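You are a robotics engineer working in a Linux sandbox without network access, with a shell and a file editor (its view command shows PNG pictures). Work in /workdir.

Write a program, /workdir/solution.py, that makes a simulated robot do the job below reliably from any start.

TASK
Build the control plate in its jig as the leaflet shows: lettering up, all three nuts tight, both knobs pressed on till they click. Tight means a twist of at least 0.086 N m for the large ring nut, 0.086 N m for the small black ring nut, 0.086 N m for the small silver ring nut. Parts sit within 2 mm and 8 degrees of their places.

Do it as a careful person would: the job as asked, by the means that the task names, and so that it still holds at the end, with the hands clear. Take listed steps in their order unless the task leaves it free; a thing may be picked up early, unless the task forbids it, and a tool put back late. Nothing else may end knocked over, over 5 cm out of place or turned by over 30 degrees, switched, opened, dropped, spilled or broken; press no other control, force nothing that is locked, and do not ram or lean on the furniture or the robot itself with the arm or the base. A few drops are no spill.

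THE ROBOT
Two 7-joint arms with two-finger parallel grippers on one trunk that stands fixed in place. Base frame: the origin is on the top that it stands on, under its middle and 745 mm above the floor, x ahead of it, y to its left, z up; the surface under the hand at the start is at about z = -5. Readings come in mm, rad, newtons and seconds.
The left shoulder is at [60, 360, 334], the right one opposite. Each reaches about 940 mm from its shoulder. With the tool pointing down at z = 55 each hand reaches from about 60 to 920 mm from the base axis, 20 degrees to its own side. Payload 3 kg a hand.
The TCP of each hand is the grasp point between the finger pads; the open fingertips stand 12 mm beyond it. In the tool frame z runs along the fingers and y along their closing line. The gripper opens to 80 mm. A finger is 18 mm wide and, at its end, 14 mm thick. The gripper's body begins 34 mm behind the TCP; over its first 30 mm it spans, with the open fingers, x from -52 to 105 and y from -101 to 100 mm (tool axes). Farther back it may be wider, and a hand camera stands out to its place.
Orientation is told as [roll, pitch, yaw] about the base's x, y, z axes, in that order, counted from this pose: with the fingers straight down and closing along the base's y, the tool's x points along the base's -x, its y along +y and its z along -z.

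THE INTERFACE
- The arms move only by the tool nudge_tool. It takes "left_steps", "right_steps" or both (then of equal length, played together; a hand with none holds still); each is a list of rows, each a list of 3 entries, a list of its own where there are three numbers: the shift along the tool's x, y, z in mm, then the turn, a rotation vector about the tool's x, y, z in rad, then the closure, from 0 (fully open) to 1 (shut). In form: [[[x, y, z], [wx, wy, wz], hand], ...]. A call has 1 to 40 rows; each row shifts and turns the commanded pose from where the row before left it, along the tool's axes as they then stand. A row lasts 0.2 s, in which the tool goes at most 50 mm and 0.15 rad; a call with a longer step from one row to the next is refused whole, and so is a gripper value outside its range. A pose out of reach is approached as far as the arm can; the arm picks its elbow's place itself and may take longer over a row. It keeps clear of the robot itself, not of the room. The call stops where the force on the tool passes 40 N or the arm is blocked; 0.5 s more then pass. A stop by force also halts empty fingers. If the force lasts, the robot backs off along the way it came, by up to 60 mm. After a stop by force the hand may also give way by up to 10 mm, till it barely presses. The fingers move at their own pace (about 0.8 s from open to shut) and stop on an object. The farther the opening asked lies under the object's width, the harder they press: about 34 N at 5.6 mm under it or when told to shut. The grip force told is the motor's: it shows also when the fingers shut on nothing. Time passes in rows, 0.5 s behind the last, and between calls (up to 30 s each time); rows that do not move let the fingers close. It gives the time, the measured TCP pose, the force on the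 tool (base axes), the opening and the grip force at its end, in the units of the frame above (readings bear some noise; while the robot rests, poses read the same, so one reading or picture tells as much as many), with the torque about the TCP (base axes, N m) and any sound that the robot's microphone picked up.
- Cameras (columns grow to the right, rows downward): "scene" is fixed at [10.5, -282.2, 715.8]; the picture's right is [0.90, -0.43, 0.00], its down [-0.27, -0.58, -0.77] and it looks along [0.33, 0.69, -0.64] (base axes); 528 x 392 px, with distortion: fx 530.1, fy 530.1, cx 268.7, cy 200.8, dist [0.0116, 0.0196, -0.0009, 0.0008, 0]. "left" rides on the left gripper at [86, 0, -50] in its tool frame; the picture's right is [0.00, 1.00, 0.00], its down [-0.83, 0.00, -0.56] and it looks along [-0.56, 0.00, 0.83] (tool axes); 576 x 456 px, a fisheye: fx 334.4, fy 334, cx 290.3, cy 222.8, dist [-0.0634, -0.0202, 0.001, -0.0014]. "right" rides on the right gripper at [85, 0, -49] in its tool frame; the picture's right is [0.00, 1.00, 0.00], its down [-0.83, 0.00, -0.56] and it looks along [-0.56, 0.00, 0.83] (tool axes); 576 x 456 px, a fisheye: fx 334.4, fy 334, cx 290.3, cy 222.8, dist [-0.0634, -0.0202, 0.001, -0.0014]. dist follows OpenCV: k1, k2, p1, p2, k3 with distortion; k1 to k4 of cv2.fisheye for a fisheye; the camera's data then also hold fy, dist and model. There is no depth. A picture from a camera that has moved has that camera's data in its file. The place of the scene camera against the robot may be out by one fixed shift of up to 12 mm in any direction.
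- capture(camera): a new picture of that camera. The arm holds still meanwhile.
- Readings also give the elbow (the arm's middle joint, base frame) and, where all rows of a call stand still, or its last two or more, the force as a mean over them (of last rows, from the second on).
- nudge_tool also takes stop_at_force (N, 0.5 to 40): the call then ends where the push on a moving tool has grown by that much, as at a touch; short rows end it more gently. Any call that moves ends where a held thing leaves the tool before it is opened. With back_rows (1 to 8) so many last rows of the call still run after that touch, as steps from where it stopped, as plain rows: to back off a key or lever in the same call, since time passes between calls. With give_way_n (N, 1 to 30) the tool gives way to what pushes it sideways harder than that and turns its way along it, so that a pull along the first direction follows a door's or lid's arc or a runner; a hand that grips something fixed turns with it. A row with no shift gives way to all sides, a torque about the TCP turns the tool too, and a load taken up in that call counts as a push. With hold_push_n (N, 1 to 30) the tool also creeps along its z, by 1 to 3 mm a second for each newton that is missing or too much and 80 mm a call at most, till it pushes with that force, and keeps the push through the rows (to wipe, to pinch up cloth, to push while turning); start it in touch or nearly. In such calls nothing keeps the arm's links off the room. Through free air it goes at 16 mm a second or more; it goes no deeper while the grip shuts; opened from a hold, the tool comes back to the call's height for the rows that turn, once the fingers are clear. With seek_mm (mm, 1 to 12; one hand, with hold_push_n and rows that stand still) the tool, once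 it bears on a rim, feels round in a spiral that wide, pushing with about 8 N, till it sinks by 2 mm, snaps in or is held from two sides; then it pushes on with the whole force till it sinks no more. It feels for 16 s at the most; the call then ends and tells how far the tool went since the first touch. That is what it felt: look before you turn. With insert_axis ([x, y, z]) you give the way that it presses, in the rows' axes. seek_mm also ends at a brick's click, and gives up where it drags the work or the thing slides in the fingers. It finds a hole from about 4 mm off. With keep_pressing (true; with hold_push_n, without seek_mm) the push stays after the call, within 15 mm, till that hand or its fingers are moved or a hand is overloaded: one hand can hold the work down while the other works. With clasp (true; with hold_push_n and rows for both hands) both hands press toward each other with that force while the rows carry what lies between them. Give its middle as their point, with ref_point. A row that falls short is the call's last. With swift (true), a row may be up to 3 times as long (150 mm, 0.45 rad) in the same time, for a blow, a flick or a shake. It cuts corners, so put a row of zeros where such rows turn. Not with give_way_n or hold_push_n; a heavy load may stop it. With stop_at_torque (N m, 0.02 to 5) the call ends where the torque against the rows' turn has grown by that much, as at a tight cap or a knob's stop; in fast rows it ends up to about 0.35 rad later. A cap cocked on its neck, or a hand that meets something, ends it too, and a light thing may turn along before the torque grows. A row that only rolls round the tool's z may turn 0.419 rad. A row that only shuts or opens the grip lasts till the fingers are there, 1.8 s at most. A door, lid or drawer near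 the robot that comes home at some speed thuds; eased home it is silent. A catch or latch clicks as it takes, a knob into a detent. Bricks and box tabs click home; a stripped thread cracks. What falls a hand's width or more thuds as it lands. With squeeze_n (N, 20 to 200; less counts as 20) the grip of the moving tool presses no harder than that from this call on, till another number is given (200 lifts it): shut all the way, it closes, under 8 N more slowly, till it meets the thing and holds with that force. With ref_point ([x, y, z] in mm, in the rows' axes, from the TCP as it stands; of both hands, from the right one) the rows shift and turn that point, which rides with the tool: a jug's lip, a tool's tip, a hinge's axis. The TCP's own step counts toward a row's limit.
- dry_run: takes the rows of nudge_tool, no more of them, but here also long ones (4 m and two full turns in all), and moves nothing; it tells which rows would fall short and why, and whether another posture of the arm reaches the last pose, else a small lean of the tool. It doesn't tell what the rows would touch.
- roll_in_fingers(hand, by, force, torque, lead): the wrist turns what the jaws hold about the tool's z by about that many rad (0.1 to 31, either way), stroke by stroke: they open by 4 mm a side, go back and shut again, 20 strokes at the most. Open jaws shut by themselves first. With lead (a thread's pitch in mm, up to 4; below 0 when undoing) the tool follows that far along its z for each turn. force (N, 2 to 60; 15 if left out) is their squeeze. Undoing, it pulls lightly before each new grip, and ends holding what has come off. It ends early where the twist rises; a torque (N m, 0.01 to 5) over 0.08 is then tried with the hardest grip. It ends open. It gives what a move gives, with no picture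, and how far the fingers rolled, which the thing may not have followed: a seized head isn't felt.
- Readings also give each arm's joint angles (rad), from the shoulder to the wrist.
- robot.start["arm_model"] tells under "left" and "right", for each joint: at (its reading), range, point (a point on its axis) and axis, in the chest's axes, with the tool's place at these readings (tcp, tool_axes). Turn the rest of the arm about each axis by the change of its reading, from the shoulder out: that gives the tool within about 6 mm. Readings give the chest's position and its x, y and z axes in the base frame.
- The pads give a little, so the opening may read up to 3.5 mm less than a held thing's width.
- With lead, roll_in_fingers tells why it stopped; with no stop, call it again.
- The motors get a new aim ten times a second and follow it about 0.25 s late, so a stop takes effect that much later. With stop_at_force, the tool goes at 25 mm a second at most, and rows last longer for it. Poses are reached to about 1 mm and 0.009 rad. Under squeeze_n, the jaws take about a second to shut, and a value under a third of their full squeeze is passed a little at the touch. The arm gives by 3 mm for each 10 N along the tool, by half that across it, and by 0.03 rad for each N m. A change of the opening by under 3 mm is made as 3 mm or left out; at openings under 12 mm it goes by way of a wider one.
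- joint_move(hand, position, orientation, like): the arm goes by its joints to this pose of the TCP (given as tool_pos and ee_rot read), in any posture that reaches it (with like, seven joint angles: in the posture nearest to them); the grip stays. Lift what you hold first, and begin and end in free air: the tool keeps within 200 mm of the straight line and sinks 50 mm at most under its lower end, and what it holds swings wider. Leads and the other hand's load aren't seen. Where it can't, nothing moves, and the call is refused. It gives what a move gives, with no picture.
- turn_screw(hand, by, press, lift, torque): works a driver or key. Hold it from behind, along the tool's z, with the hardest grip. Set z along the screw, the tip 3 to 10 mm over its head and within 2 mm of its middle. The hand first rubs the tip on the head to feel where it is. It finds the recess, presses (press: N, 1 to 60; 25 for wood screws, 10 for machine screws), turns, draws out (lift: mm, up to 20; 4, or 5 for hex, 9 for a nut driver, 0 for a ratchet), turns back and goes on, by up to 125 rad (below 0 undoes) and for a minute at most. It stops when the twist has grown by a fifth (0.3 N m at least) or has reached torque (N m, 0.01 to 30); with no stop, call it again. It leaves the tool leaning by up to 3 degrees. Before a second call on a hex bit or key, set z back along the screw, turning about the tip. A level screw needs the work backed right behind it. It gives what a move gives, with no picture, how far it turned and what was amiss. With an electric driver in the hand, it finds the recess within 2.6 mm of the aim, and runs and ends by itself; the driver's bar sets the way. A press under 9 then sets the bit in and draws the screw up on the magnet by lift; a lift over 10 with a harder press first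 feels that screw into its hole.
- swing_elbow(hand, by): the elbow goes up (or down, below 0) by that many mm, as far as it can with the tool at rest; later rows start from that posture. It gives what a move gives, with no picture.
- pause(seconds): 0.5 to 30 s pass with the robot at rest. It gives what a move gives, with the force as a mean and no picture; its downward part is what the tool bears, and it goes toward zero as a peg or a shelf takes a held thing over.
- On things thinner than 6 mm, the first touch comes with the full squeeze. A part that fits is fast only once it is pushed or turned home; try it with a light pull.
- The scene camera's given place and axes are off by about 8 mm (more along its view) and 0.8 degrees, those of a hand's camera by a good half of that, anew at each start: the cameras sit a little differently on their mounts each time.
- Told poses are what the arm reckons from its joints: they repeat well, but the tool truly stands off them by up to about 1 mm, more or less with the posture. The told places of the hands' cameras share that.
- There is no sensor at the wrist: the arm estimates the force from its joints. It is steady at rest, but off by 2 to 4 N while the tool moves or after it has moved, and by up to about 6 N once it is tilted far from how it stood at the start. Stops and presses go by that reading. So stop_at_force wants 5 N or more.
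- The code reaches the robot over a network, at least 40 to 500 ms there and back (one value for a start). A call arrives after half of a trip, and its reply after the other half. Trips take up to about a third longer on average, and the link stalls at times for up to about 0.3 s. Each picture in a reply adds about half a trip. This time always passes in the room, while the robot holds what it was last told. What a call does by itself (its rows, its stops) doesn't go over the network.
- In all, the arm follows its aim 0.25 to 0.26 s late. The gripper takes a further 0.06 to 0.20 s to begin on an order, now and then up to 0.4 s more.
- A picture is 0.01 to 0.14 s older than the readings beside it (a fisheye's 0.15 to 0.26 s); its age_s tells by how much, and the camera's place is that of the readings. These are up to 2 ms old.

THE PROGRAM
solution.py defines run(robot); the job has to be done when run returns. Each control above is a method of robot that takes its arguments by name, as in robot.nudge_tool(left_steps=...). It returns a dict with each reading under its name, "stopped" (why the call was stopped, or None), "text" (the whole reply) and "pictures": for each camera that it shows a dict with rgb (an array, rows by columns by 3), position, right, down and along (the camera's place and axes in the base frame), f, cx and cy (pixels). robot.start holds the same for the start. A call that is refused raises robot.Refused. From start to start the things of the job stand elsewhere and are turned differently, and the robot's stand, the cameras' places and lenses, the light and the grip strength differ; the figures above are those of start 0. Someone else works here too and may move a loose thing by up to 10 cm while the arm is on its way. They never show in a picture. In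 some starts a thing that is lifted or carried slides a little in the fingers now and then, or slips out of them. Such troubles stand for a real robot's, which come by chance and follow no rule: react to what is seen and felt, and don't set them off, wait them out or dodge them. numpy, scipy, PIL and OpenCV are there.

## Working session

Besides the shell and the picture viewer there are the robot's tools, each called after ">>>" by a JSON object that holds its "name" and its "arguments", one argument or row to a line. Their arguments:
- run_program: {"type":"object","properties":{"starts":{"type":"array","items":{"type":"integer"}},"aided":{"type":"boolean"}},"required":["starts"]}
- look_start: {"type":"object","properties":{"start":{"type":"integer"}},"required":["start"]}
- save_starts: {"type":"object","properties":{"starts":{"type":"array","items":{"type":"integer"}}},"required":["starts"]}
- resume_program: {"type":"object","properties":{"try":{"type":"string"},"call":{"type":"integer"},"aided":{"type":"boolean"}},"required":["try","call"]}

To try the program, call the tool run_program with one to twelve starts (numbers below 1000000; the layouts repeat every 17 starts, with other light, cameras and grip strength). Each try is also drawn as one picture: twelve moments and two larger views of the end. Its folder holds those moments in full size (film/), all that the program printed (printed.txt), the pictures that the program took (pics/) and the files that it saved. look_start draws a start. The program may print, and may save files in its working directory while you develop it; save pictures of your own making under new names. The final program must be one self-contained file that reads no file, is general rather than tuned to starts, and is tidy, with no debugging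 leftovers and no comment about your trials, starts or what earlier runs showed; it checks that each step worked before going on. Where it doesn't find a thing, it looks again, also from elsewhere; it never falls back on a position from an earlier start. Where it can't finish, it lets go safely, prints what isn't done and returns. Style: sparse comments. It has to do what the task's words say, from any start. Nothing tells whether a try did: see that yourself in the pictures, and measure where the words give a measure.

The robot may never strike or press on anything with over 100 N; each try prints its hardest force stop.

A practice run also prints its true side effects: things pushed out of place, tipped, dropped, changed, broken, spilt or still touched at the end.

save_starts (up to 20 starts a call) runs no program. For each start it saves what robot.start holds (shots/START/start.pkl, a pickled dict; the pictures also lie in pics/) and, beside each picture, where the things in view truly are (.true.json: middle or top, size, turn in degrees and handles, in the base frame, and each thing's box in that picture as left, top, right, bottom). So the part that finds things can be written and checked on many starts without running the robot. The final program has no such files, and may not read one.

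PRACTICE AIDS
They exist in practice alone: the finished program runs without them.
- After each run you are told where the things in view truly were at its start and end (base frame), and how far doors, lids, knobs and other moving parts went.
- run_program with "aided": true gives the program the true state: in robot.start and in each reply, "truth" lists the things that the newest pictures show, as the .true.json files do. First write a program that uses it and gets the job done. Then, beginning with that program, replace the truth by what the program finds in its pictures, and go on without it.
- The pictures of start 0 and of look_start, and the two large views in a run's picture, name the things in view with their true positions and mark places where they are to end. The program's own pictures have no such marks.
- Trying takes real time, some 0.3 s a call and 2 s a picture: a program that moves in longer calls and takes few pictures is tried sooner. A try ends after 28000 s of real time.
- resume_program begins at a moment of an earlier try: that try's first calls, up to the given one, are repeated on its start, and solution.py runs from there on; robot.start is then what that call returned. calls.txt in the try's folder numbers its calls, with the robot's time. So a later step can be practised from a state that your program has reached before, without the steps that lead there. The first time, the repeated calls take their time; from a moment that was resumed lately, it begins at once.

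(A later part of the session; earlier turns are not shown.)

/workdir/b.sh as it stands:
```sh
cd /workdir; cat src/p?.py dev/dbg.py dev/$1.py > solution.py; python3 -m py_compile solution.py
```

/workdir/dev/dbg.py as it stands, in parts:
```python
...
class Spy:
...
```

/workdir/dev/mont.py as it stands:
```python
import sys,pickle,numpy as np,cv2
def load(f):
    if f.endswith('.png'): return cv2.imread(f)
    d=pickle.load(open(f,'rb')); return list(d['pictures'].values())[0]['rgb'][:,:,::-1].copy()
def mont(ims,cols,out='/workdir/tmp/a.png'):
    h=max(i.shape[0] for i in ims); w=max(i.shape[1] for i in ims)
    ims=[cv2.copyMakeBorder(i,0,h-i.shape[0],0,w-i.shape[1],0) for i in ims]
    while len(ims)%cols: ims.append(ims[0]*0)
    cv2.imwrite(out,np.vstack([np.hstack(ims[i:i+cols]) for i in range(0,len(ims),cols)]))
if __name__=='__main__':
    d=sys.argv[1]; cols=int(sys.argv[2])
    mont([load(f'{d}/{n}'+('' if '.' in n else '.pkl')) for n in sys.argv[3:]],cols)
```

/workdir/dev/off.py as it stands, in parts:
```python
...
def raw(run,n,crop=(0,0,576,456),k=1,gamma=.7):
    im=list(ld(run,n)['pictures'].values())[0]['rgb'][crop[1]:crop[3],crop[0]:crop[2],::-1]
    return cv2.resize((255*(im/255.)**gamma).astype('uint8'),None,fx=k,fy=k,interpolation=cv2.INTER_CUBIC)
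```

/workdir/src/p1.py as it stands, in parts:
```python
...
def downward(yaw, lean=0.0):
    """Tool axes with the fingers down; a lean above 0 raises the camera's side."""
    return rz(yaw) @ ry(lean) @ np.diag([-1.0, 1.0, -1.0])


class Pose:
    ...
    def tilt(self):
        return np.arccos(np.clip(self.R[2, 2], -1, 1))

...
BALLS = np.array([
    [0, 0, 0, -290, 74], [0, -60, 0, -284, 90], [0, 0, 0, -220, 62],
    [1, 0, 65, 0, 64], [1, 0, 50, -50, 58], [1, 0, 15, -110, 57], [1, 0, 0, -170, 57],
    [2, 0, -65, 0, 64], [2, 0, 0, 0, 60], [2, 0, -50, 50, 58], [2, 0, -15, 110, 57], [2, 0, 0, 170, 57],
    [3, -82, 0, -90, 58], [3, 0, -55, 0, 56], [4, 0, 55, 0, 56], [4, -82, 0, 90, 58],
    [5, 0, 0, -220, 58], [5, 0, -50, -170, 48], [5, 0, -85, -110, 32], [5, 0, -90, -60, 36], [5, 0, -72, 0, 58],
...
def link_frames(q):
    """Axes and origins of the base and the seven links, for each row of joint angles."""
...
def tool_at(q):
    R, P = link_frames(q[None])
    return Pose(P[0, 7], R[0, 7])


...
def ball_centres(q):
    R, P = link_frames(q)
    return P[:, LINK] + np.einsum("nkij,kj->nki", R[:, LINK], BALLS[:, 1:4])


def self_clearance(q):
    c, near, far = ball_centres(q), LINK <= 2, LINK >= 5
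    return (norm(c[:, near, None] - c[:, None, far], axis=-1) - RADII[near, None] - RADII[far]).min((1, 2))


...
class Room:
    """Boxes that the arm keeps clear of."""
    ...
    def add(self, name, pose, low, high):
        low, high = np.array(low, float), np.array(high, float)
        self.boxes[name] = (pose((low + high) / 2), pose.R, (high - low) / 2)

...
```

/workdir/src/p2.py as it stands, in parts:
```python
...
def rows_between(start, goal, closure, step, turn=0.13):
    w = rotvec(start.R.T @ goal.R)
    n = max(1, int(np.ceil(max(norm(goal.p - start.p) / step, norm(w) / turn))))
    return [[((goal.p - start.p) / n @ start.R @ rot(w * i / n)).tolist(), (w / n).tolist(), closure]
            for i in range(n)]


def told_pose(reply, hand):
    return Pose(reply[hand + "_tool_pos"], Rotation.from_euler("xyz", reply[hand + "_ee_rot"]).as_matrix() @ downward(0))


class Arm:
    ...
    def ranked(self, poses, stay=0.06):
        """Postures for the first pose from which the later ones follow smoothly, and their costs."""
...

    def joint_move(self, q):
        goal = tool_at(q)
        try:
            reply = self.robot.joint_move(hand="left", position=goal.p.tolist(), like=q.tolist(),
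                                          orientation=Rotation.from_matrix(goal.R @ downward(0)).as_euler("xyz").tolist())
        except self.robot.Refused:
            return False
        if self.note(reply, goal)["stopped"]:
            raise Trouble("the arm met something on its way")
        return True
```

>>> {"name": "resume_program", "arguments": {
  "try": "009_start11",
  "call": 31
}}

```text
start 11: the program ran to its end; ended at 57 s after 16 calls; force stops 0; side effects: cp tone is still touched; picture: runs/010_start11/film.png
truly, at the start (base frame, mm): toggle switch middle [251.0, 662.0, 31.0], turned -91.0 degrees; blue volume pot middle [395.0, 478.0, 27.0], turned -58.0 degrees; green tone pot middle [418.0, 611.0, 13.0], turned 119.0 degrees; brass control plate middle [351.0, 615.0, 13.0], turned -91.0 degrees; large ring nut middle [251.0, 277.0, 14.0], turned -91.0 degrees; small black ring nut middle [251.0, 225.0, 14.0], turned -91.0 degrees; black dome knob middle [336.0, 246.0, 20.0], turned -91.0 degrees; small silver ring nut middle [250.0, 173.0, 14.0], turned -91.0 degrees; cream dome knob middle [335.0, 190.0, 20.0], turned -91.0 degrees; alloy jig middle [298.0, 416.0, 14.0], turned -91.0 degrees; control plate work board middle [298.0, 416.0, 4.0], turned -91.0 degrees; control plate leaflet middle [574.0, 351.0, 123.0], turned -83.0 degrees; double-coil pickup leaflet middle [544.0, -177.0, 123.0], turned -91.0 degrees; black bobbin middle [329.0, 56.0, 10.0], turned -91.0 degrees; bar magnet middle [344.0, -44.0, 13.0], turned -91.0 degrees; cream bobbin middle [259.0, 57.0, 10.0], turned -91.0 degrees
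truly, at the end (base frame, mm): toggle switch middle [251.0, 662.0, 31.0], turned -91.0 degrees; blue volume pot middle [395.0, 478.0, 27.0], turned -58.0 degrees; green tone pot middle [417.0, 420.0, 154.0], turned -90.0 degrees; brass control plate middle [351.0, 615.0, 13.0], turned -91.0 degrees; large ring nut middle [251.0, 277.0, 14.0], turned -91.0 degrees; small black ring nut middle [251.0, 225.0, 14.0], turned -91.0 degrees; black dome knob middle [336.0, 246.0, 20.0], turned -91.0 degrees; small silver ring nut middle [250.0, 173.0, 14.0], turned -91.0 degrees; cream dome knob middle [335.0, 190.0, 20.0], turned -91.0 degrees; control plate leaflet middle [574.0, 351.0, 123.0], turned -83.0 degrees; alloy jig middle [298.0, 416.0, 14.0], turned -91.0 degrees; control plate work board middle [298.0, 416.0, 4.0], turned -91.0 degrees; black bobbin middle [329.0, 56.0, 10.0], turned -91.0 degrees; double-coil pickup leaflet middle [544.0, -177.0, 123.0], turned -91.0 degrees; cream bobbin middle [259.0, 57.0, 10.0], turned -91.0 degrees
[420, 560, 160] 30 True self 116.0 116.0 tilt 0.01 [-0.58 -0.08  0.08  2.69  0.01  0.53  0.01]
[420, 420, 160] 0 True self 97.0 97.0 tilt 0.0 [-0.37 -0.21  0.23  2.83  0.1   0.52 -0.23]
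[420, 420, 160] 90 True self 97.0 97.0 tilt 0.0 [-0.6  -0.23  0.48  2.83  0.21  0.53  1.26]
[420, 420, 160] 180 True self 97.0 98.0 tilt 0.03 [ 0.48 -0.26 -0.72  2.82 -0.34  0.54 -3.07]
[300, 420, 160] 180 False self 40.0 73.0 tilt 0.41 [ 1.55  0.19 -1.91  2.67 -2.8  -0.57 -0.67]
[300, 420, 160] 0 False self 56.0 56.0 tilt 0.55 [ 1.1  -0.19 -1.23  2.67  2.8  -0.57 -2.97]
[300, 400, 100] 0 False self 75.0 75.0 tilt 0.52 [ 1.85 -0.3  -1.8   2.75  2.39 -0.43 -2.4 ]
[300, 400, 70] 0 False self 78.0 78.0 tilt 0.32 [-0.83  0.27  0.88  2.73  2.4  -0.31 -2.4 ]
[300, 400, 160] 0 False self 52.0 52.0 tilt 0.55 [ 1.14 -0.2  -1.18  2.68  2.79 -0.56 -2.88]
[300, 400, 160] 90 False self 37.0 40.0 tilt 0.4 [ 1.68  0.19 -1.97  2.68 -2.8  -0.56 -2.16]
[300, 400, 100] 90 False self 36.0 63.0 tilt 0.34 [ 0.96  0.3  -1.33  2.74 -2.39 -0.43 -2.64]
[300, 400, 70] 90 False self 50.0 79.0 tilt 0.35 [ 0.53  0.28 -0.91  2.74 -2.36 -0.31 -2.69]
[300, 400, 160] 90 False self 37.0 40.0 tilt 0.4 [ 1.68  0.19 -1.97  2.68 -2.8  -0.56 -2.16]
[300, 400, 160] 180 False self 37.0 71.0 tilt 0.4 [ 1.69  0.19 -1.98  2.68 -2.81 -0.56 -0.57]
[300, 400, 100] 180 False self 35.0 70.0 tilt 0.34 [ 0.97  0.31 -1.36  2.75 -2.37 -0.44 -1.1 ]
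[300, 400, 70] 180 False self 48.0 74.0 tilt 0.34 [ 0.55  0.28 -0.94  2.75 -2.34 -0.32 -1.15]
```

```bash
cd /workdir && cat > dev/e8.py <<'E'
def run(robot):
    robot=Spy(robot); room=Room(); arm=Arm(robot,room); arm.closure=1.0
    room.add('all',Pose(),[-900,-900,-100],[900,900,0])
    def go(q):
        Q=np.linspace(arm.q,q,30); tilt=np.arccos(-link_frames(Q)[0][:,7,2,2].clip(-1,1)).max()
        ok=arm.joint_move(q); print(tool_at(q).p.round(),ok,'self',self_clearance(Q).min().round(),self_clearance(Q)[-1].round(),'tilt',tilt.round(2),q.round(2)); return ok
    def best(p,yaw,stay=.06): return arm.ranked([Pose(p,downward(np.radians(yaw)))],stay)[0][0]
    go(best([420,560,160],30)); go(best([420,360,120],0))
    for x in range(400,250,-15):
        if not go(best([x,360,110],0,3)): break
    go(best([420,360,120],0))
    for q in np.linspace(arm.q,best([300,360,120],0),9)[1:]:
        if not go(q): break
E
sh b.sh e8
```

```text
(no output)
```

>>> {"name": "resume_program", "arguments": {
  "try": "009_start11",
  "call": 31
}}

```text
start 11: the program ran to its end; ended at 63 s after 18 calls; force stops 0; side effects: cp tone is still touched; picture: runs/011_start11/film.png
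truly, at the start (base frame, mm): toggle switch middle [251.0, 662.0, 31.0], turned -91.0 degrees; blue volume pot middle [395.0, 478.0, 27.0], turned -58.0 degrees; green tone pot middle [418.0, 611.0, 13.0], turned 119.0 degrees; brass control plate middle [351.0, 615.0, 13.0], turned -91.0 degrees; large ring nut middle [251.0, 277.0, 14.0], turned -91.0 degrees; small black ring nut middle [251.0, 225.0, 14.0], turned -91.0 degrees; black dome knob middle [336.0, 246.0, 20.0], turned -91.0 degrees; small silver ring nut middle [250.0, 173.0, 14.0], turned -91.0 degrees; cream dome knob middle [335.0, 190.0, 20.0], turned -91.0 degrees; alloy jig middle [298.0, 416.0, 14.0], turned -91.0 degrees; control plate work board middle [298.0, 416.0, 4.0], turned -91.0 degrees; control plate leaflet middle [574.0, 351.0, 123.0], turned -83.0 degrees; double-coil pickup leaflet middle [544.0, -177.0, 123.0], turned -91.0 degrees; black bobbin middle [329.0, 56.0, 10.0], turned -91.0 degrees; bar magnet middle [344.0, -44.0, 13.0], turned -91.0 degrees; cream bobbin middle [259.0, 57.0, 10.0], turned -91.0 degrees
truly, at the end (base frame, mm): toggle switch middle [251.0, 662.0, 31.0], turned -91.0 degrees; blue volume pot middle [395.0, 478.0, 27.0], turned -58.0 degrees; green tone pot middle [303.0, 360.0, 114.0], turned 90.0 degrees; brass control plate middle [351.0, 615.0, 13.0], turned -91.0 degrees; large ring nut middle [251.0, 277.0, 14.0], turned -91.0 degrees; small black ring nut middle [251.0, 225.0, 14.0], turned -91.0 degrees; black dome knob middle [336.0, 246.0, 20.0], turned -91.0 degrees; small silver ring nut middle [250.0, 173.0, 14.0], turned -91.0 degrees; cream dome knob middle [335.0, 190.0, 20.0], turned -91.0 degrees; alloy jig middle [298.0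, 416.0, 14.0], turned -91.0 degrees; control plate work board middle [298.0, 416.0, 4.0], turned -91.0 degrees; control plate leaflet middle [574.0, 351.0, 123.0], turned -83.0 degrees; black bobbin middle [329.0, 56.0, 10.0], turned -91.0 degrees; cream bobbin middle [259.0, 57.0, 10.0], turned -91.0 degrees; double-coil pickup leaflet middle [544.0, -177.0, 123.0], turned -91.0 degrees; steel keeper bar middle [287.0, -44.0, 13.0], turned -91.0 degrees
[420. 560. 160.] True self 116.0 116.0 tilt 0.01 [-0.58 -0.08  0.08  2.69  0.01  0.53  0.01]
[420. 360. 120.] True self 93.0 93.0 tilt 0.0 [ 0.05 -0.08 -0.05  2.85 -0.01  0.37  0.01]
[400. 360. 110.] True self 85.0 85.0 tilt 0.0 [ 0.04 -0.09 -0.04  2.91 -0.01  0.32  0.01]
[385. 360. 110.] True self 78.0 78.0 tilt 0.0 [ 0.02 -0.13 -0.03  2.96 -0.01  0.31  0.01]
[370. 360. 110.] True self 72.0 72.0 tilt 0.0 [-0.09 -0.17  0.11  3.01  0.06  0.3  -0.04]
[355. 360. 110.] True self 63.0 63.0 tilt 0.01 [-0.55 -0.24  0.71  3.03  0.5   0.34 -0.33]
[340. 360. 110.] True self 45.0 45.0 tilt 0.0 [-0.95 -0.53  1.3   3.01  1.09  0.58 -0.71]
[325. 360. 110.] True self 36.0 36.0 tilt 0.0 [-0.96 -0.76  1.4   3.03  1.29  0.79 -0.81]
[310. 360. 110.] False self 35.0 78.0 tilt 0.3 [-1.25  0.4   1.49  2.75  2.26 -0.53 -2.11]
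[420. 360. 120.] True self 35.0 104.0 tilt 0.03 [-1.33 -0.49  1.53  2.78  0.96  0.61 -0.67]
[440. 354. 125.] True self 102.0 103.0 tilt 0.16 [-1.32 -0.35  1.52  2.78  1.09  0.44 -0.83]
[450. 357. 129.] True self 101.0 104.0 tilt 0.28 [-1.33 -0.25  1.53  2.78  1.28  0.3  -1.04]
[450. 365. 131.] True self 102.0 104.0 tilt 0.35 [-1.34 -0.15  1.54  2.78  1.47  0.17 -1.24]
[439. 375. 129.] True self 104.0 105.0 tilt 0.37 [-1.34 -0.06  1.55  2.77  1.66  0.03 -1.44]
[417. 382. 124.] True self 103.0 103.0 tilt 0.37 [-1.35  0.04  1.56  2.77  1.84 -0.1  -1.64]
[384. 383. 119.] True self 86.0 86.0 tilt 0.35 [-1.35  0.14  1.57  2.76  2.03 -0.24 -1.85]
[344. 376. 116.] True self 74.0 74.0 tilt 0.27 [-1.36  0.23  1.58  2.76  2.22 -0.37 -2.05]
[300. 360. 120.] True self 66.0 66.0 tilt 0.16 [-1.37  0.33  1.59  2.76  2.41 -0.51 -2.25]
```

```bash
cd /workdir && python3 - <<'E'
s=open('src/p2.py').read()
s=s.replace("""        except self.robot.Refused:
            return False
""","""        except self.robot.Refused:
            # With a load the robot refuses ways that tilt the tool much, but takes them in halves.
            return splits > 0 and self.joint_move((self.q + q) / 2, splits - 1) and self.joint_move(q, splits - 1)
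""").replace("def joint_move(self, q):","def joint_move(self, q, splits=3):")
open('src/p2.py','w').write(s)
E
sh b.sh e7
```

```text
(no output)
```

>>> {"name": "run_program", "arguments": {
  "starts": [11,10],
  "aided": true
}}

```text
start 11: the program ran to its end; ended at 78 s after 67 calls; force stops 0; side effects: none; picture: runs/012_start11/film.png
truly, at the start (base frame, mm): toggle switch middle [251.0, 662.0, 31.0], turned -91.0 degrees; blue volume pot middle [395.0, 478.0, 27.0], turned -58.0 degrees; green tone pot middle [418.0, 611.0, 13.0], turned 119.0 degrees; brass control plate middle [351.0, 615.0, 13.0], turned -91.0 degrees; large ring nut middle [251.0, 277.0, 14.0], turned -91.0 degrees; small black ring nut middle [251.0, 225.0, 14.0], turned -91.0 degrees; black dome knob middle [336.0, 246.0, 20.0], turned -91.0 degrees; small silver ring nut middle [250.0, 173.0, 14.0], turned -91.0 degrees; cream dome knob middle [335.0, 190.0, 20.0], turned -91.0 degrees; alloy jig middle [298.0, 416.0, 14.0], turned -91.0 degrees; control plate work board middle [298.0, 416.0, 4.0], turned -91.0 degrees; control plate leaflet middle [574.0, 351.0, 123.0], turned -83.0 degrees; double-coil pickup leaflet middle [544.0, -177.0, 123.0], turned -91.0 degrees; black bobbin middle [329.0, 56.0, 10.0], turned -91.0 degrees; bar magnet middle [344.0, -44.0, 13.0], turned -91.0 degrees; cream bobbin middle [259.0, 57.0, 10.0], turned -91.0 degrees
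truly, at the end (base frame, mm): toggle switch middle [251.0, 662.0, 31.0], turned -91.0 degrees; blue volume pot middle [295.0, 416.0, 37.0], turned -91.0 degrees; green tone pot middle [294.0, 364.0, 37.0], turned -90.0 degrees; brass control plate middle [351.0, 615.0, 13.0], turned -91.0 degrees; large ring nut middle [251.0, 277.0, 14.0], turned -91.0 degrees; small black ring nut middle [251.0, 225.0, 14.0], turned -91.0 degrees; black dome knob middle [336.0, 246.0, 20.0], turned -91.0 degrees; small silver ring nut middle [250.0, 173.0, 14.0], turned -91.0 degrees; cream dome knob middle [335.0, 190.0, 20.0], turned -91.0 degrees; alloy jig middle [298.0, 416.0, 14.0], turned -91.0 degrees; control plate work board middle [298.0, 416.0, 4.0], turned -91.0 degrees; control plate leaflet middle [574.0, 351.0, 123.0], turned -83.0 degrees; black bobbin middle [329.0, 56.0, 10.0], turned -91.0 degrees; cream bobbin middle [259.0, 57.0, 10.0], turned -91.0 degrees; double-coil pickup leaflet middle [544.0, -177.0, 123.0], turned -91.0 degrees
[0.98 0.97 0.97 0.96 0.96] [-2.517  1.108  0.601] [-0.002  0.002  0.001]
jig [ 0.232  0.107 -0.057] 0.006904534724758049 0.9554773479282028
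sw 90 14
sw 90 16
sw 120 18
sw 60 20
sw 20 22
sw 160 24
green tone pot 26 [0.716 0.035 0.311] 0.007847339737768966 0.7292233441499706
w 17.2 [-0.1 -0.3  0.5]
held 32 [-0.016 -0.21   0.475] [0.006 0.001 0.004] 0.8153963700905633
held 36 [-0.01   0.358  0.04 ] [ 0.008 -0.    -0.   ] 0.8442403109951242
jig [-0.034  0.39  -0.114] 0.8917737026371721
at [51.574 -0.536 21.29 ] [-0.5 -1.2  0.1]
at [51.914 -0.133 11.291] [-0.4 -0.6  1. ] stopped in row 9 (left hand): the force on the tool changed by as much as was asked; the commanded pose now lies on the row's line, as far along as the tool got
placed 44 [52.084  1.008 11.469] [ 0.002 -0.003 -0.005] 0.627061442796212 0.8760473549440666 {'name': 'green tone pot', 'centre': [294.0, 365.0, 37.0], 'size': [18.0, 24.0, 44.0], 'yaw': -90.0, 'tilt': 0, 'foot_top_z': [14.0, 59.0]}
blue volume pot 46 [ 0.969  0.796 -0.315] -0.0078007552195404894 0.7569979815190111
w 6.6 [-0.8  0.4 -0.6]
held 52 [-0.258 -0.802  0.516] [ 0.003  0.007 -0.001] 0.8091078402738769
held 56 [ 0.188 -0.647  0.059] [-0.02  -0.006 -0.003] 0.7983638776654606
jig [-0.703  0.111  0.316] 0.8443421031986627
at [-0.158 -0.33  21.398] [-0.3 -0.1  0.4]
at [-0.376  0.431 10.593] [-0.3 -0.5  1. ] stopped in row 9 (left hand): the force on the tool changed by as much as was asked; the commanded pose now lies on the row's line, as far along as the tool got
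placed 64 [0.09  1.807 9.295] [-0.    -0.004 -0.003] 0.7966425031068642 0.8406063106870278 {'name': 'blue volume pot', 'centre': [295.0, 416.0, 37.0], 'size': [18.0, 24.0, 44.0], 'yaw': -91.0, 'tilt': 0, 'foot_top_z': [14.0, 59.0]}

start 10: the program crashed; ended at 85 s after 93 calls; force stops 0; side effects: none; picture: runs/012_start10/film.png
truly, at the start (base frame, mm): toggle switch middle [259.0, 477.0, 34.0], turned -90.0 degrees; blue volume pot middle [210.0, 232.0, 30.0], turned -56.0 degrees; green tone pot middle [304.0, 397.0, 30.0], turned -153.0 degrees; brass control plate middle [359.0, 430.0, 16.0], turned -90.0 degrees; large ring nut middle [262.0, 92.0, 18.0], turned -90.0 degrees; small black ring nut middle [262.0, 40.0, 18.0], turned -90.0 degrees; black dome knob middle [347.0, 61.0, 24.0], turned -90.0 degrees; small silver ring nut middle [262.0, -12.0, 18.0], turned -90.0 degrees; cream dome knob middle [347.0, 5.0, 24.0], turned -90.0 degrees; control plate leaflet middle [549.0, 234.0, 127.0], turned -95.0 degrees; black bobbin middle [341.0, -129.0, 14.0], turned -90.0 degrees; alloy jig middle [308.0, 232.0, 18.0], turned -90.0 degrees; control plate work board middle [308.0, 232.0, 8.0], turned -90.0 degrees; cream bobbin middle [271.0, -128.0, 14.0], turned -90.0 degrees; bar magnet middle [357.0, -229.0, 17.0], turned -90.0 degrees; steel keeper bar middle [300.0, -228.0, 17.0], turned -90.0 degrees
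truly, at the end (base frame, mm): toggle switch middle [259.0, 477.0, 34.0], turned -90.0 degrees; blue volume pot middle [210.0, 232.0, 30.0], turned -56.0 degrees; green tone pot middle [304.0, 179.0, 40.0], turned -90.0 degrees; brass control plate middle [359.0, 430.0, 16.0], turned -90.0 degrees; large ring nut middle [262.0, 92.0, 18.0], turned -90.0 degrees; small black ring nut middle [262.0, 40.0, 18.0], turned -90.0 degrees; black dome knob middle [347.0, 61.0, 24.0], turned -90.0 degrees; small silver ring nut middle [262.0, -12.0, 18.0], turned -90.0 degrees; cream dome knob middle [347.0, 5.0, 24.0], turned -90.0 degrees; alloy jig middle [308.0, 231.0, 18.0], turned -90.0 degrees; control plate work board middle [308.0, 232.0, 8.0], turned -90.0 degrees; control plate leaflet middle [549.0, 234.0, 127.0], turned -95.0 degrees; double-coil pickup leaflet middle [558.0, -360.0, 127.0], turned -90.0 degrees; cream bobbin middle [271.0, -128.0, 14.0], turned -90.0 degrees; black bobbin middle [341.0, -129.0, 14.0], turned -90.0 degrees; pickup base plate middle [305.0, -358.0, 33.0], turned -90.0 degrees
[0.98 0.93 0.93 0.97 0.96] [ 0.128  3.252 -1.044] [ 0.001  0.002 -0.008]
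jig [-0.884 -1.35  -0.672] -0.0054468277164037016 0.9610001218727933
the arm finds no way to [259. 477.  83.]
the arm finds no way to [259. 492.  80.]
sw 120 15
the arm finds no way to [274. 452.  80.]
the arm met something on its way
sw 160 18
green tone pot 20 [ 0.245  0.543 -0.18 ] 0.0024893736004587552 0.7922439835764516
w 17.2 [-0.4 -2.4 -1.1]
held 26 [0.038 0.708 0.206] [-0.003 -0.002 -0.005] 0.7853160782532398
held 28 [ 0.034  0.379 -0.141] [ 0.017 -0.     0.002] 0.8491091933249438
jig [-0.049  0.205  0.227] 0.8710954461239017
at [51.888  0.281 21.396] [ 0.  -1.5 -0.2]
at [51.874 -0.261 10.297] [ 1.8 -1.5 -0.2] stopped in row 10 (left hand): the force on the tool changed by as much as was asked; the commanded pose now lies on the row's line, as far along as the tool got
placed 36 [52.047 -3.907  8.236] [-0.099 -0.002 -0.001] 0.6116918312648717 0.8769776592333328 {'name': 'green tone pot', 'centre': [304.0, 179.0, 40.0], 'size': [18.0, 24.0, 44.0], 'yaw': -90.0, 'tilt': 0, 'foot_top_z': [18.0, 63.0]}
Traceback (most recent call last):
  File "solution.py", line 674, in run
    arm.travel(G.raised(52-tip),G); v=eye.look(); P2,s=fit(v,S,P,[5,5,1,0,0,.1]); print(name,robot.n,P2.p-P.p,P2.yaw-P.yaw,s)
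    ~~~~~~~~~~^^^^^^^^^^^^^^^^^^^^
  File "solution.py", line 316, in travel
    raise Trouble("the arm finds no way to %s" % poses[0].p.round())
<run_path>.Trouble: the arm finds no way to [213. 234.  72.]
```

```bash
cd /workdir && sed -n '10,30p' runs/012_start10/log.txt | cut -c1-520; grep -c REFUSED runs/012_start10/log.txt;  grep -A12 "^36 " runs/012_start10/log.txt | cut -c1-400; grep -B1 -A1 stop_at runs/012_start1[01]/log.txt | cut -c1-600
```

```text
10 nudge_tool {'squeeze_n': 200, 'l': (2, [0, 0, 0], [0, 0, 0], 0.88)} ->t 16.7 p [307.9, 278.0, 101.8] [-0.003, 0.302, 1.571] F [1.3, -1.2, -0.3] T 0.17 w 9.9 0.1 q [-0.41, 0.17, 0.27, 2.73, -2.41, -0.38, -2.42]
11 capture {'camera': 'left'}
12 nudge_tool {'squeeze_n': 200, 'l': (2, [0, 0, 0], [0, 0, 0], 0.5)} ->t 19.1 p [307.9, 278.0, 101.8] [-0.003, 0.302, 1.571] F [1.5, -1.3, -0.3] T 0.16 w 39.9 0.1 q [-0.41, 0.17, 0.27, 2.73, -2.41, -0.38, -2.42]
13 joint_move {'position': [427.814, 185.925, 160.546], 'like': [-0.341, -0.108, 0.994, 2.918, 0.602, -0.161, -1.915], 'orientation': [0.449, 0.067, -1.953]} ->t 24.9 p [427.9, 185.5, 160.7] [0.448, 0.063, -1.955] F [1.1, -2.9, 0.1] T 0.29 w 39.9 0.2 q [-0.31, -0.11, 0.94, 2.93, 0.51, -0.16, -1.84]
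14 joint_move {'position': [244.0, 452.0, 80.0], 'like': [-1.382, 0.184, 1.142, 2.842, 2.489, -0.277, -0.665], 'orientation': [0.0, 0.0, 2.089]} ->t 28.2 p [243.9, 452.1, 79.9] [0.002, -0.002, 2.089] F [1.0, 0.8, 0.4] T -0.01 w 39.9 0.2 q [-1.34, 0.18, 1.09, 2.83, 2.52, -0.28, -0.71]
15 capture {'camera': 'left'}
16 joint_move {'position': [279.0, 437.0, 80.0], 'like': [-0.988, 0.204, 0.81, 2.733, 2.629, -0.304, -2.493], 'orientation': [-0.0, 0.0, 0.344]} ->t 29.8 p [248.1, 451.1, 80.1] [-0.002, -0.005, 1.895] F [-0.7, -0.4, 0.1] T -0.05 w 39.9 0.1 q [-1.35, 0.19, 1.13, 2.84, 2.46, -0.28, -0.81] the left forearm leant on something, up to 43 N hardest press of base, trunk or arm so far: 42 N stops so far: 1 stopped (left hand): the arm was blocked (forearm on something outside); the commanded pose is now the measured one
17 joint_move {'position': [239.0, 437.0, 80.0], 'like': [-1.332, 0.152, 1.138, 2.862, 2.566, -0.255, 0.008], 'orientation': [-0.0, 0.0, 2.787]} ->t 31.7 p [238.8, 437.0, 79.9] [0.0, 0.006, 2.787] F [0.2, -0.2, 0.0] T 0.04 w 39.9 0.1 q [-1.28, 0.14, 1.06, 2.85, 2.64, -0.24, -0.08] hardest press of base, trunk or arm so far: 42 N stops so far: 1
18 capture {'camera': 'left'}
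19 joint_move {'position': [305.453, 394.149, 72.0], 'like': [-0.658, 0.25, 0.679, 2.684, 2.596, -0.304, -0.569], 'orientation': [0.0, 0.0, 2.042]} ->t 33.8 p [305.3, 393.7, 72.3] [0.0, 0.0, 2.044] F [-0.6, -1.6, -1.1] T -0.05 w 39.9 0.1 q [-0.72, 0.26, 0.76, 2.7, 2.53, -0.31, -0.49] hardest press of base, trunk or arm so far: 42 N stops so far: 1
20 capture {'camera': 'left'}
22 nudge_tool {'l': (4, [-0.5, -0.6, 35.3], [-0.0, 0.0, -0.002], 0.5)} ->t 35.5 p [305.9, 394.8, 37.1] [0.0, 0.0, 2.042] F [-0.3, -2.2, -1.0] T 0.16 w 39.9 0.1 q [-0.37, 0.33, 0.46, 2.71, 2.33, -0.2, -0.23] hardest press of base, trunk or arm so far: 42 N stops so far: 1
23 nudge_tool {'squeeze_n': 25, 'l': (2, [0, 0, 0], [0, 0, 0], 1.0)} ->t 37.3 p [305.9, 394.8, 37.1] [0.0, -0.001, 2.042] F [-0.4, -2.4, -1.1] T 0.16 w 17.2 23.0 q [-0.37, 0.33, 0.45, 2.71, 2.33, -0.2, -0.23] hardest press of base, trunk or arm so far: 42 N stops so far: 1
25 nudge_tool {'l': (5, [-0.0, -0.0, -45.0], [0.0, 0.0, 0.0], 1.0)} ->t 39.1 p [305.5, 394.7, 81.8] [0.0, 0.0, 2.042] F [1.0, -1.7, -2.3] T 0.02 w 17.2 23.8 q [-0.83, 0.24, 0.85, 2.69, 2.57, -0.34, -0.55] hardest press of base, trunk or arm so far: 42 N stops so far: 1
26 capture {'camera': 'left'}
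27 joint_move {'position': [306.029, 178.638, 67.12], 'like': [0.102, 0.391, 0.697, 2.514, 2.458, -0.404, 1.403], 'orientation': [-0.002, 0.003, 3.141]} ->t 42.9 p [306.2, 178.7, 66.8] [-0.003, 0.005, 3.14] F [0.4, -1.7, -1.6] T 0.08 w 17.2 23.1 q [0.11, 0.39, 0.69, 2.51, 2.46, -0.4, 1.4] hardest press of base, trunk or arm so far: 42 N stops so far: 1
28 capture {'camera': 'left'}
29 nudge_tool {'l': (2, [0.2, -0.2, 9.5], [-0.0, -0.018, -0.001], 1.0)} ->t 44.1 p [306.6, 179.1, 57.9] [0.002, -0.016, 3.14] F [0.0, -1.5, -0.2] T -0.24 w 17.2 23.2 q [0.11, 0.43, 0.68, 2.5, 2.45, -0.4, 1.4] hardest press of base, trunk or arm so far: 42 N stops so far: 1
31 nudge_tool {'stop_at_force': 8, 'l': (13, [0.1, 0.1, 19.2], [0.002, 0.001, -0.001], 1.0)} ->t 46.8 p [306.0, 179.0, 46.8] [-0.002, -0.014, 3.139] F [1.8, -1.5, -0.2] T -0.01 w 17.2 23.2 q [0.17, 0.44, 0.62, 2.5, 2.41, -0.37, 1.44] hardest press of base, trunk or arm so far: 42 N stops so far: 1 stopped in row 10 (left hand): the force on the tool changed by as much as was asked; the commanded pose now lies on the row's line, as far along as the tool got
32 capture {'camera': 'left'}
33 nudge_tool {'squeeze_n': 200, 'l': (2, [0, 0, 0], [0, 0, 0], 0.57)} ->t 48.4 p [306.0, 179.1, 46.7] [-0.002, -0.014, 3.139] F [2.1, -1.4, -0.7] T -0.01 w 34.0 0.0 q [0.17, 0.44, 0.62, 2.5, 2.41, -0.37, 1.44] hardest press of base, trunk or arm so far: 42 N stops so far: 1
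40
36 capture {'camera': 'left'}
37 joint_move {'position': [254.227, 214.882, 97.605], 'like': [0.146, 0.142, 0.629, 2.688, 2.807, -0.355, 1.595], 'orientation': [-0.007, 0.03, -2.633]} ->t 51.5 p [253.6, 214.8, 98.1] [-0.009, 0.031, -2.634] F [0.0, -1.7, -0.3] T 0.08 w 34.0 0.0 q [0.06, 0.15, 0.73, 2.69, 2.76, -0.36, 1.65] hardest press of base, trunk or arm so far: 42 N stops so far: 1
   REFUSED joint_move {'position': [212.653, 233.789, 72.0], 'like': [0.281, 0.141, 0.539, 2.813, 2.803, -0.219, 1.739], 'orientation': [0.0, 0.0, -2.548]} it found no way there; nothing moved from [0.065, 0.148, 0.726, 2.693, 2.763, -0.36, 1.649]
38 joint_move {'position': [232.974, 223.617, 84.102], 'like': [0.173, 0.144, 0.632, 2.753, 2.783, -0.29, 1.694], 'orientation': [-0.004, 0.015, -2.592]} ->t 52.5 p [233.4, 223.4, 83.9] [-0.003, 0.014, -2.59] F [0.2, -1.6, 0.5] T 0.27 w 34.0 0.0 q [0.12, 0.15, 0.7, 2.76, 2.74, -0.29, 1.74] hardest press of base, trunk or arm so far: 42 N stops so far: 1
   REFUSED joint_move {'position': [212.653, 233.789, 72.0], 'like': [0.281, 0.141, 0.539, 2.813, 2.803, -0.219, 1.739], 'orientation': [0.0, 0.0, -2.548]} it found no way there; nothing moved from [0.117, 0.152, 0.7, 2.756, 2.745, -0.293, 1.742]
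39 joint_move {'position': [222.517, 228.585, 77.626], 'like': [0.199, 0.146, 0.619, 2.785, 2.774, -0.256, 1.741], 'orientation': [-0.003, 0.006, -2.571]} ->t 53.4 p [222.1, 228.9, 77.3] [-0.003, 0.005, -2.574] F [1.4, -1.8, -1.0] T 0.08 w 34.0 0.1 q [0.15, 0.15, 0.68, 2.79, 2.74, -0.26, 1.78] hardest press of base, trunk or arm so far: 42 N stops so far: 1
   REFUSED joint_move {'position': [212.653, 233.789, 72.0], 'like': [0.281, 0.141, 0.539, 2.813, 2.803, -0.219, 1.739], 'orientation': [0.0, 0.0, -2.548]} it found no way there; nothing moved from [0.148, 0.152, 0.682, 2.791, 2.737, -0.257, 1.785]
40 joint_move {'position': [216.883, 231.68, 74.435], 'like': [0.215, 0.146, 0.61, 2.802, 2.77, -0.238, 1.762], 'orientation': [-0.004, 0.001, -2.561]} ->t 54.4 p [217.0, 231.8, 74.9] [-0.004, 0.005, -2.566] F [-0.1, 0.0, 0.2] T 0.07 w 34.0 0.1 q [0.18, 0.15, 0.67, 2.81, 2.72, -0.24, 1.82] hardest press of base, trunk or arm so far: 42 N stops so far: 1
   REFUSED joint_move {'position': [212.653, 233.789, 72.0], 'like': [0.281, 0.141, 0.539, 2.813, 2.803, -0.219, 1.739], 'orientation': [0.0, 0.0, -2.548]} it found no way there; nothing moved from [0.175, 0.147, 0.668, 2.808, 2.724, -0.239, 1.82]
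   REFUSED joint_move {'position': [223.981, 245.08, 78.4], 'like': [0.192, 0.105, 0.558, 2.822, 2.824, -0.223, 1.728], 'orientation': [0.016, 0.017, -2.47]} it found no way there; nothing moved from [0.175, 0.147, 0.668, 2.808, 2.724, -0.239, 1.82]
   REFUSED joint_move {'position': [220.807, 238.696, 76.506], 'like': [0.183, 0.126, 0.613, 2.815, 2.774, -0.231, 1.774], 'orientation': [0.006, 0.011, -2.518]} it found no way there; nothing moved from [0.175, 0.147, 0.668, 2.808, 2.724, -0.239, 1.82]
41 joint_move {'position': [219.212, 235.218, 75.62], 'like': [0.179, 0.136, 0.64, 2.811, 2.749, -0.235, 1.797], 'orientation': [0.002, 0.008, -2.542]} ->t 55.6 p [218.9, 235.5, 75.1] [0.005, 0.005, -2.541] F [-0.5, -1.8, -1.6] T -0.01 w 34.0 0.1 q [0.15, 0.14, 0.67, 2.82, 2.74, -0.23, 1.81] hardest press of base, trunk or arm so far: 42 N stops so far: 1
   REFUSED joint_move {'position': [220.807, 238.696, 76.506], 'like': [0.183, 0.126, 0.613, 2.815, 2.774, -0.231, 1.774], 'orientation': [0.006, 0.011, -2.518]} it found no way there; nothing moved from [0.15, 0.138, 0.668, 2.815, 2.738, -0.23, 1.808]
runs/012_start10/log.txt-29 nudge_tool {'l': (2, [0.2, -0.2, 9.5], [-0.0, -0.018, -0.001], 1.0)} ->t 44.1 p [306.6, 179.1, 57.9] [0.002, -0.016, 3.14] F [0.0, -1.5, -0.2] T -0.24 w 17.2 23.2 q [0.11, 0.43, 0.68, 2.5, 2.45, -0.4, 1.4] hardest press of base, trunk or arm so far: 42 N stops so far: 1
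runs/012_start10/log.txt:31 nudge_tool {'stop_at_force': 8, 'l': (13, [0.1, 0.1, 19.2], [0.002, 0.001, -0.001], 1.0)} ->t 46.8 p [306.0, 179.0, 46.8] [-0.002, -0.014, 3.139] F [1.8, -1.5, -0.2] T -0.01 w 17.2 23.2 q [0.17, 0.44, 0.62, 2.5, 2.41, -0.37, 1.44] hardest press of base, trunk or arm so far: 42 N stops so far: 1 stopped in row 10 (left hand): the force on the tool changed by as much as was asked; the commanded pose now lies on the row's line, as far along as the tool got
runs/012_start10/log.txt-32 capture {'camera': 'left'}
--
runs/012_start11/log.txt-37 nudge_tool {'l': (3, [-0.2, -0.6, 10.3], [-0.0, -0.008, -0.003], 1.0)} ->t 50.0 p [297.5, 364.9, 53.6] [0.0, -0.016, 3.131] F [-0.5, -1.2, 0.1] T -0.11 w 17.2 23.0 q [-0.45, 0.29, 0.64, 2.73, 2.41, -0.26, 0.87]
runs/012_start11/log.txt:39 nudge_tool {'stop_at_force': 8, 'l': (13, [0.5, 0.1, 19.1], [-0.0, 0.001, 0.001], 1.0)} ->t 52.7 p [297.9, 364.5, 43.6] [-0.002, -0.016, 3.131] F [-0.4, -0.6, 1.0] T 0.0 w 17.2 23.7 q [-0.34, 0.31, 0.54, 2.73, 2.35, -0.22, 0.95] stopped in row 9 (left hand): the force on the tool changed by as much as was asked; the commanded pose now lies on the row's line, as far along as the tool got
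runs/012_start11/log.txt-40 capture {'camera': 'left'}
--
runs/012_start11/log.txt-57 nudge_tool {'l': (2, [0.7, 0.0, 9.5], [-0.007, -0.019, -0.001], 1.0)} ->t 71.8 p [298.2, 416.3, 63.1] [0.0, -0.012, -0.009] F [-0.3, -0.1, 0.4] T -0.02 w 6.6 24.6 q [-0.86, 0.28, 0.86, 2.76, 2.29, -0.28, -2.34]
runs/012_start11/log.txt:59 nudge_tool {'stop_at_force': 8, 'l': (13, [0.3, -0.0, 19.2], [0.0, -0.002, -0.001], 1.0)} ->t 74.4 p [298.7, 416.4, 52.3] [0.003, -0.019, -0.009] F [-0.3, -0.5, 1.0] T 0.09 w 6.6 24.7 q [-0.7, 0.28, 0.72, 2.78, 2.19, -0.23, -2.21] stopped in row 9 (left hand): the force on the tool changed by as much as was asked; the commanded pose now lies on the row's line, as far along as the tool got
runs/012_start11/log.txt-60 capture {'camera': 'left'}
```

```bash
cd /workdir/dev; cat ref.py; python3 -c "
from off import *
r='012_start11'
mont([raw(r,n) for n in (36,40,44,56,64)]+[raw('012_start10',36)],3)"
```

```text
import sys,re,glob
exec(open('/workdir/src/p1.py').read())
np.set_printoptions(precision=2,suppress=True,linewidth=200)
def pair(q):
    c=ball_centres(q)[0]; near,far=np.where(LINK<=2)[0],np.where(LINK>=5)[0]
    d=norm(c[near,None]-c[None,far],axis=-1)-RADII[near,None]-RADII[far]; i,j=np.unravel_index(d.argmin(),d.shape)
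    return round(d.min()),int(near[i]),int(far[j])
if __name__=='__main__':
  for f in sys.argv[1:]:
    prev=None; last=None
    for l in open(f):
        if 'joint_move' in l:
            q=np.array(eval(re.search(r"'like': (\[.*?\])",l).group(1)))
            if last is not None and (q==last).all(): continue
            last=q
            if prev is not None:
                path=np.linspace(prev,q,30); sc=self_clearance(path); k=sc.argmin(); z=link_frames(path)[1][:,7,2]
                if 'REF' in l or sc.min()<35: print('REF' if 'REF' in l else 'ok ',q,tool_at(q).p.round(),pair(q[None]),'path',k,pair(path[k:k+1]),'sink',round(min(z[0],z[-1])-z.min()), l[l.find('}')+1:l.find('from')] if 'REF' in l else '')
        m=re.search(r" q (\[.*?\])",l)
        if m: prev=np.array(eval(m.group(1)))
```

View /workdir/tmp/a.png

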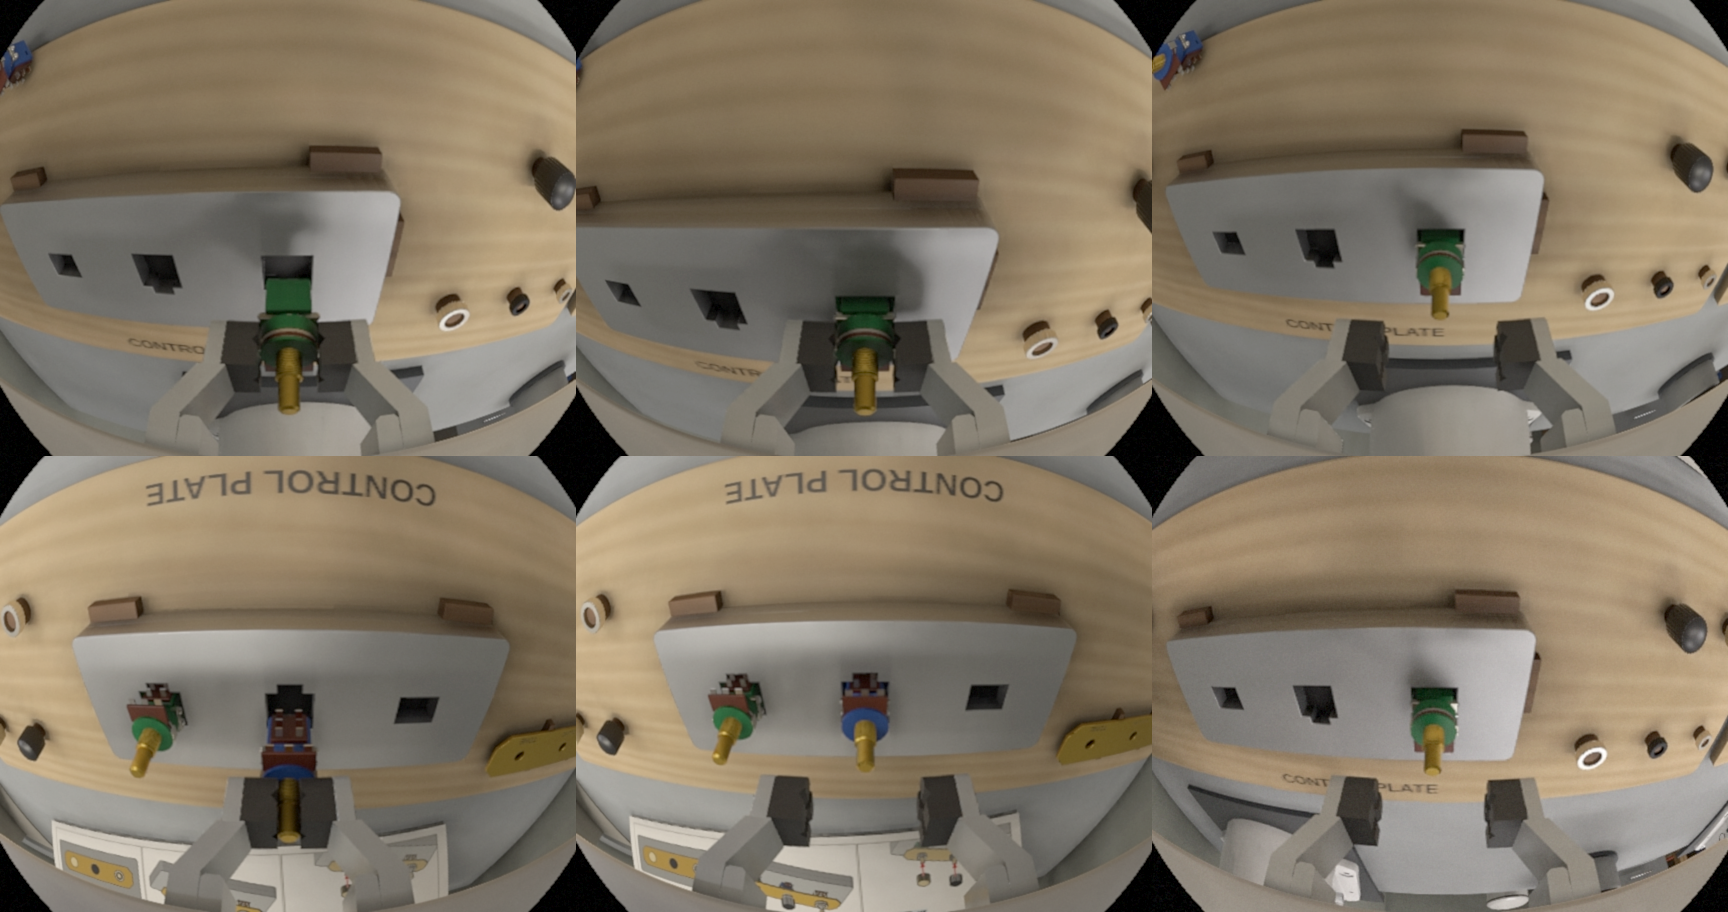

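```bash
cd /workdir && python3 dev/ref.py runs/012_start10/log.txt | head -24; cd dev; python3 - <<'E'
from off import *
q=np.array([[-1.35, 0.19, 1.13, 2.84, 2.46, -0.28, -0.81]]); c=ball_centres(q)[0]
for b,p in zip(BALLS[12:24],c[12:24]): print(b,p.round(),(p[1]+b[4]-232).round())
E
cd ..; cat > dev/e8.py <<'E'
def run(robot):
    robot=Spy(robot); room=Room(); arm=Arm(robot,room)
    robot.capture(camera='scene')
    a=told_pose(robot.start,'right')
    for p,yaw,lean in [([560,-60,470],115,-.75),([330,-20,560],95,-.6)]:
        b=Pose(p,downward(np.radians(yaw),lean)); robot.nudge_tool(right_steps=rows_between(a,b,0,30)); a=b
        robot.capture(camera='right')
E
sh b.sh e8; grep -n joint_move runs/012_start10/calls.txt | head -7
```

```text
REF [ 0.28  0.14  0.54  2.81  2.8  -0.22  1.74] [213. 234.  72.] (39, 2, 29) path 29 (39, 2, 29) sink 0  it found no way there; nothing moved 
REF [ 0.28  0.14  0.54  2.81  2.8  -0.22  1.74] [213. 234.  72.] (39, 2, 29) path 29 (39, 2, 29) sink 0  it found no way there; nothing moved 
REF [ 0.28  0.14  0.54  2.81  2.8  -0.22  1.74] [213. 234.  72.] (39, 2, 29) path 29 (39, 2, 29) sink 0  it found no way there; nothing moved 
REF [ 0.28  0.14  0.54  2.81  2.8  -0.22  1.74] [213. 234.  72.] (39, 2, 29) path 29 (39, 2, 29) sink 0  it found no way there; nothing moved 
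REF [ 0.19  0.1   0.56  2.82  2.82 -0.22  1.73] [224. 245.  78.] (40, 2, 29) path 29 (40, 2, 29) sink 0  it found no way there; nothing moved 
REF [ 0.18  0.13  0.61  2.81  2.77 -0.23  1.77] [221. 239.  76.] (43, 2, 29) path 29 (43, 2, 29) sink 0  it found no way there; nothing moved 
REF [ 0.18  0.13  0.61  2.81  2.77 -0.23  1.77] [221. 239.  76.] (43, 2, 29) path 0 (40, 2, 29) sink 0  it found no way there; nothing moved 
REF [ 0.17  0.13  0.64  2.81  2.76 -0.23  1.79] [220. 237.  76.] (43, 2, 29) path 0 (40, 2, 29) sink 0  it found no way there; nothing moved 
REF [ 0.04  0.16  0.85  2.85  2.58 -0.23  2.03] [212. 234.  72.] (39, 2, 29) path 27 (39, 2, 29) sink 0  it found no way there; nothing moved 
REF [ 0.1   0.15  0.76  2.83  2.66 -0.23  1.92] [215. 235.  73.] (40, 2, 29) path 10 (40, 2, 29) sink 0  it found no way there; nothing moved 
REF [ 0.12  0.14  0.71  2.82  2.7  -0.23  1.86] [218. 235.  74.] (42, 2, 29) path 0 (40, 2, 29) sink 0  it found no way there; nothing moved 
REF [ 0.14  0.14  0.69  2.82  2.72 -0.23  1.83] [218. 236.  75.] (43, 2, 29) path 0 (40, 2, 29) sink 0  it found no way there; nothing moved 
REF [ 0.12  0.14  0.76  2.83  2.68 -0.3   1.91] [208. 247.  81.] (34, 2, 29) path 29 (34, 2, 29) sink 0  it found no way there; nothing moved 
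REF [ 0.13  0.14  0.71  2.82  2.71 -0.26  1.86] [213. 241.  78.] (38, 2, 29) path 29 (38, 2, 29) sink 0  it found no way there; nothing moved 
REF [ 0.14  0.14  0.69  2.82  2.72 -0.25  1.83] [216. 238.  76.] (40, 2, 29) path 0 (40, 2, 29) sink 0  it found no way there; nothing moved 
REF [ 0.15  0.14  0.68  2.82  2.73 -0.24  1.82] [218. 237.  76.] (42, 2, 29) path 0 (40, 2, 29) sink 0  it found no way there; nothing moved 
REF [ 1.1   0.14 -0.54  2.81 -2.8  -0.22  0.83] [213. 234.  72.] (39, 2, 29) path 29 (39, 2, 29) sink 0  it found no way there; nothing moved 
REF [ 1.1   0.14 -0.54  2.81 -2.8  -0.22  0.83] [213. 234.  72.] (39, 2, 29) path 29 (39, 2, 29) sink 0  it found no way there; nothing moved 
REF [ 1.1   0.14 -0.54  2.81 -2.8  -0.22  0.83] [213. 234.  72.] (39, 2, 29) path 29 (39, 2, 29) sink 0  it found no way there; nothing moved 
REF [ 1.1   0.14 -0.54  2.81 -2.8  -0.22  0.83] [213. 234.  72.] (39, 2, 29) path 29 (39, 2, 29) sink 0  it found no way there; nothing moved 
REF [ 1.08  0.11 -0.53  2.82 -2.76 -0.23  0.83] [209. 226.  78.] (39, 2, 29) path 29 (39, 2, 29) sink 0  it found no way there; nothing moved 
REF [ 1.09  0.12 -0.54  2.81 -2.77 -0.23  0.83] [214. 228.  76.] (42, 2, 29) path 29 (42, 2, 29) sink 0  it found no way there; nothing moved 
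REF [ 1.09  0.13 -0.54  2.81 -2.78 -0.23  0.82] [215. 229.  75.] (43, 2, 29) path 29 (43, 2, 29) sink 0  it found no way there; nothing moved 
REF [ 1.09  0.13 -0.54  2.81 -2.78 -0.23  0.82] [217. 229.  75.] (44, 2, 29) path 29 (44, 2, 29) sink 0  it found no way there; nothing moved 
[  3. -82.   0. -90.  58.] [ 70. 402. 556.] 228.0
[  3.   0. -55.   0.  56.] [166. 383. 647.] 207.0
[ 4.  0. 55.  0. 56.] [141. 488. 628.] 312.0
[  4. -82.   0.  90.  58.] [253. 446. 569.] 272.0
[   5.    0.    0. -220.   58.] [272. 438. 498.] 264.0
[   5.    0.  -50. -170.   48.] [306. 478. 450.] 294.0
[   5.    0.  -85. -110.   32.] [336. 503. 392.] 303.0
[  5.   0. -90. -60.  36.] [350. 502. 344.] 306.0
[  5.   0. -72.   0.  58.] [358. 478. 286.] 304.0
[ 6.  0.  0.  0. 54.] [327. 413. 286.] 235.0
[  6. -88.   0. -35.  48.] [247. 450. 321.] 266.0
[  6. -88.   0.  15.  48.] [247. 450. 271.] 266.0
3:3 6.1 s joint_move
5:5 8.0 s joint_move
8:8 11.5 s joint_move
9:9 15.3 s joint_move
13:13 24.9 s joint_move
14:14 28.2 s joint_move
16:16 29.8 s joint_move
```

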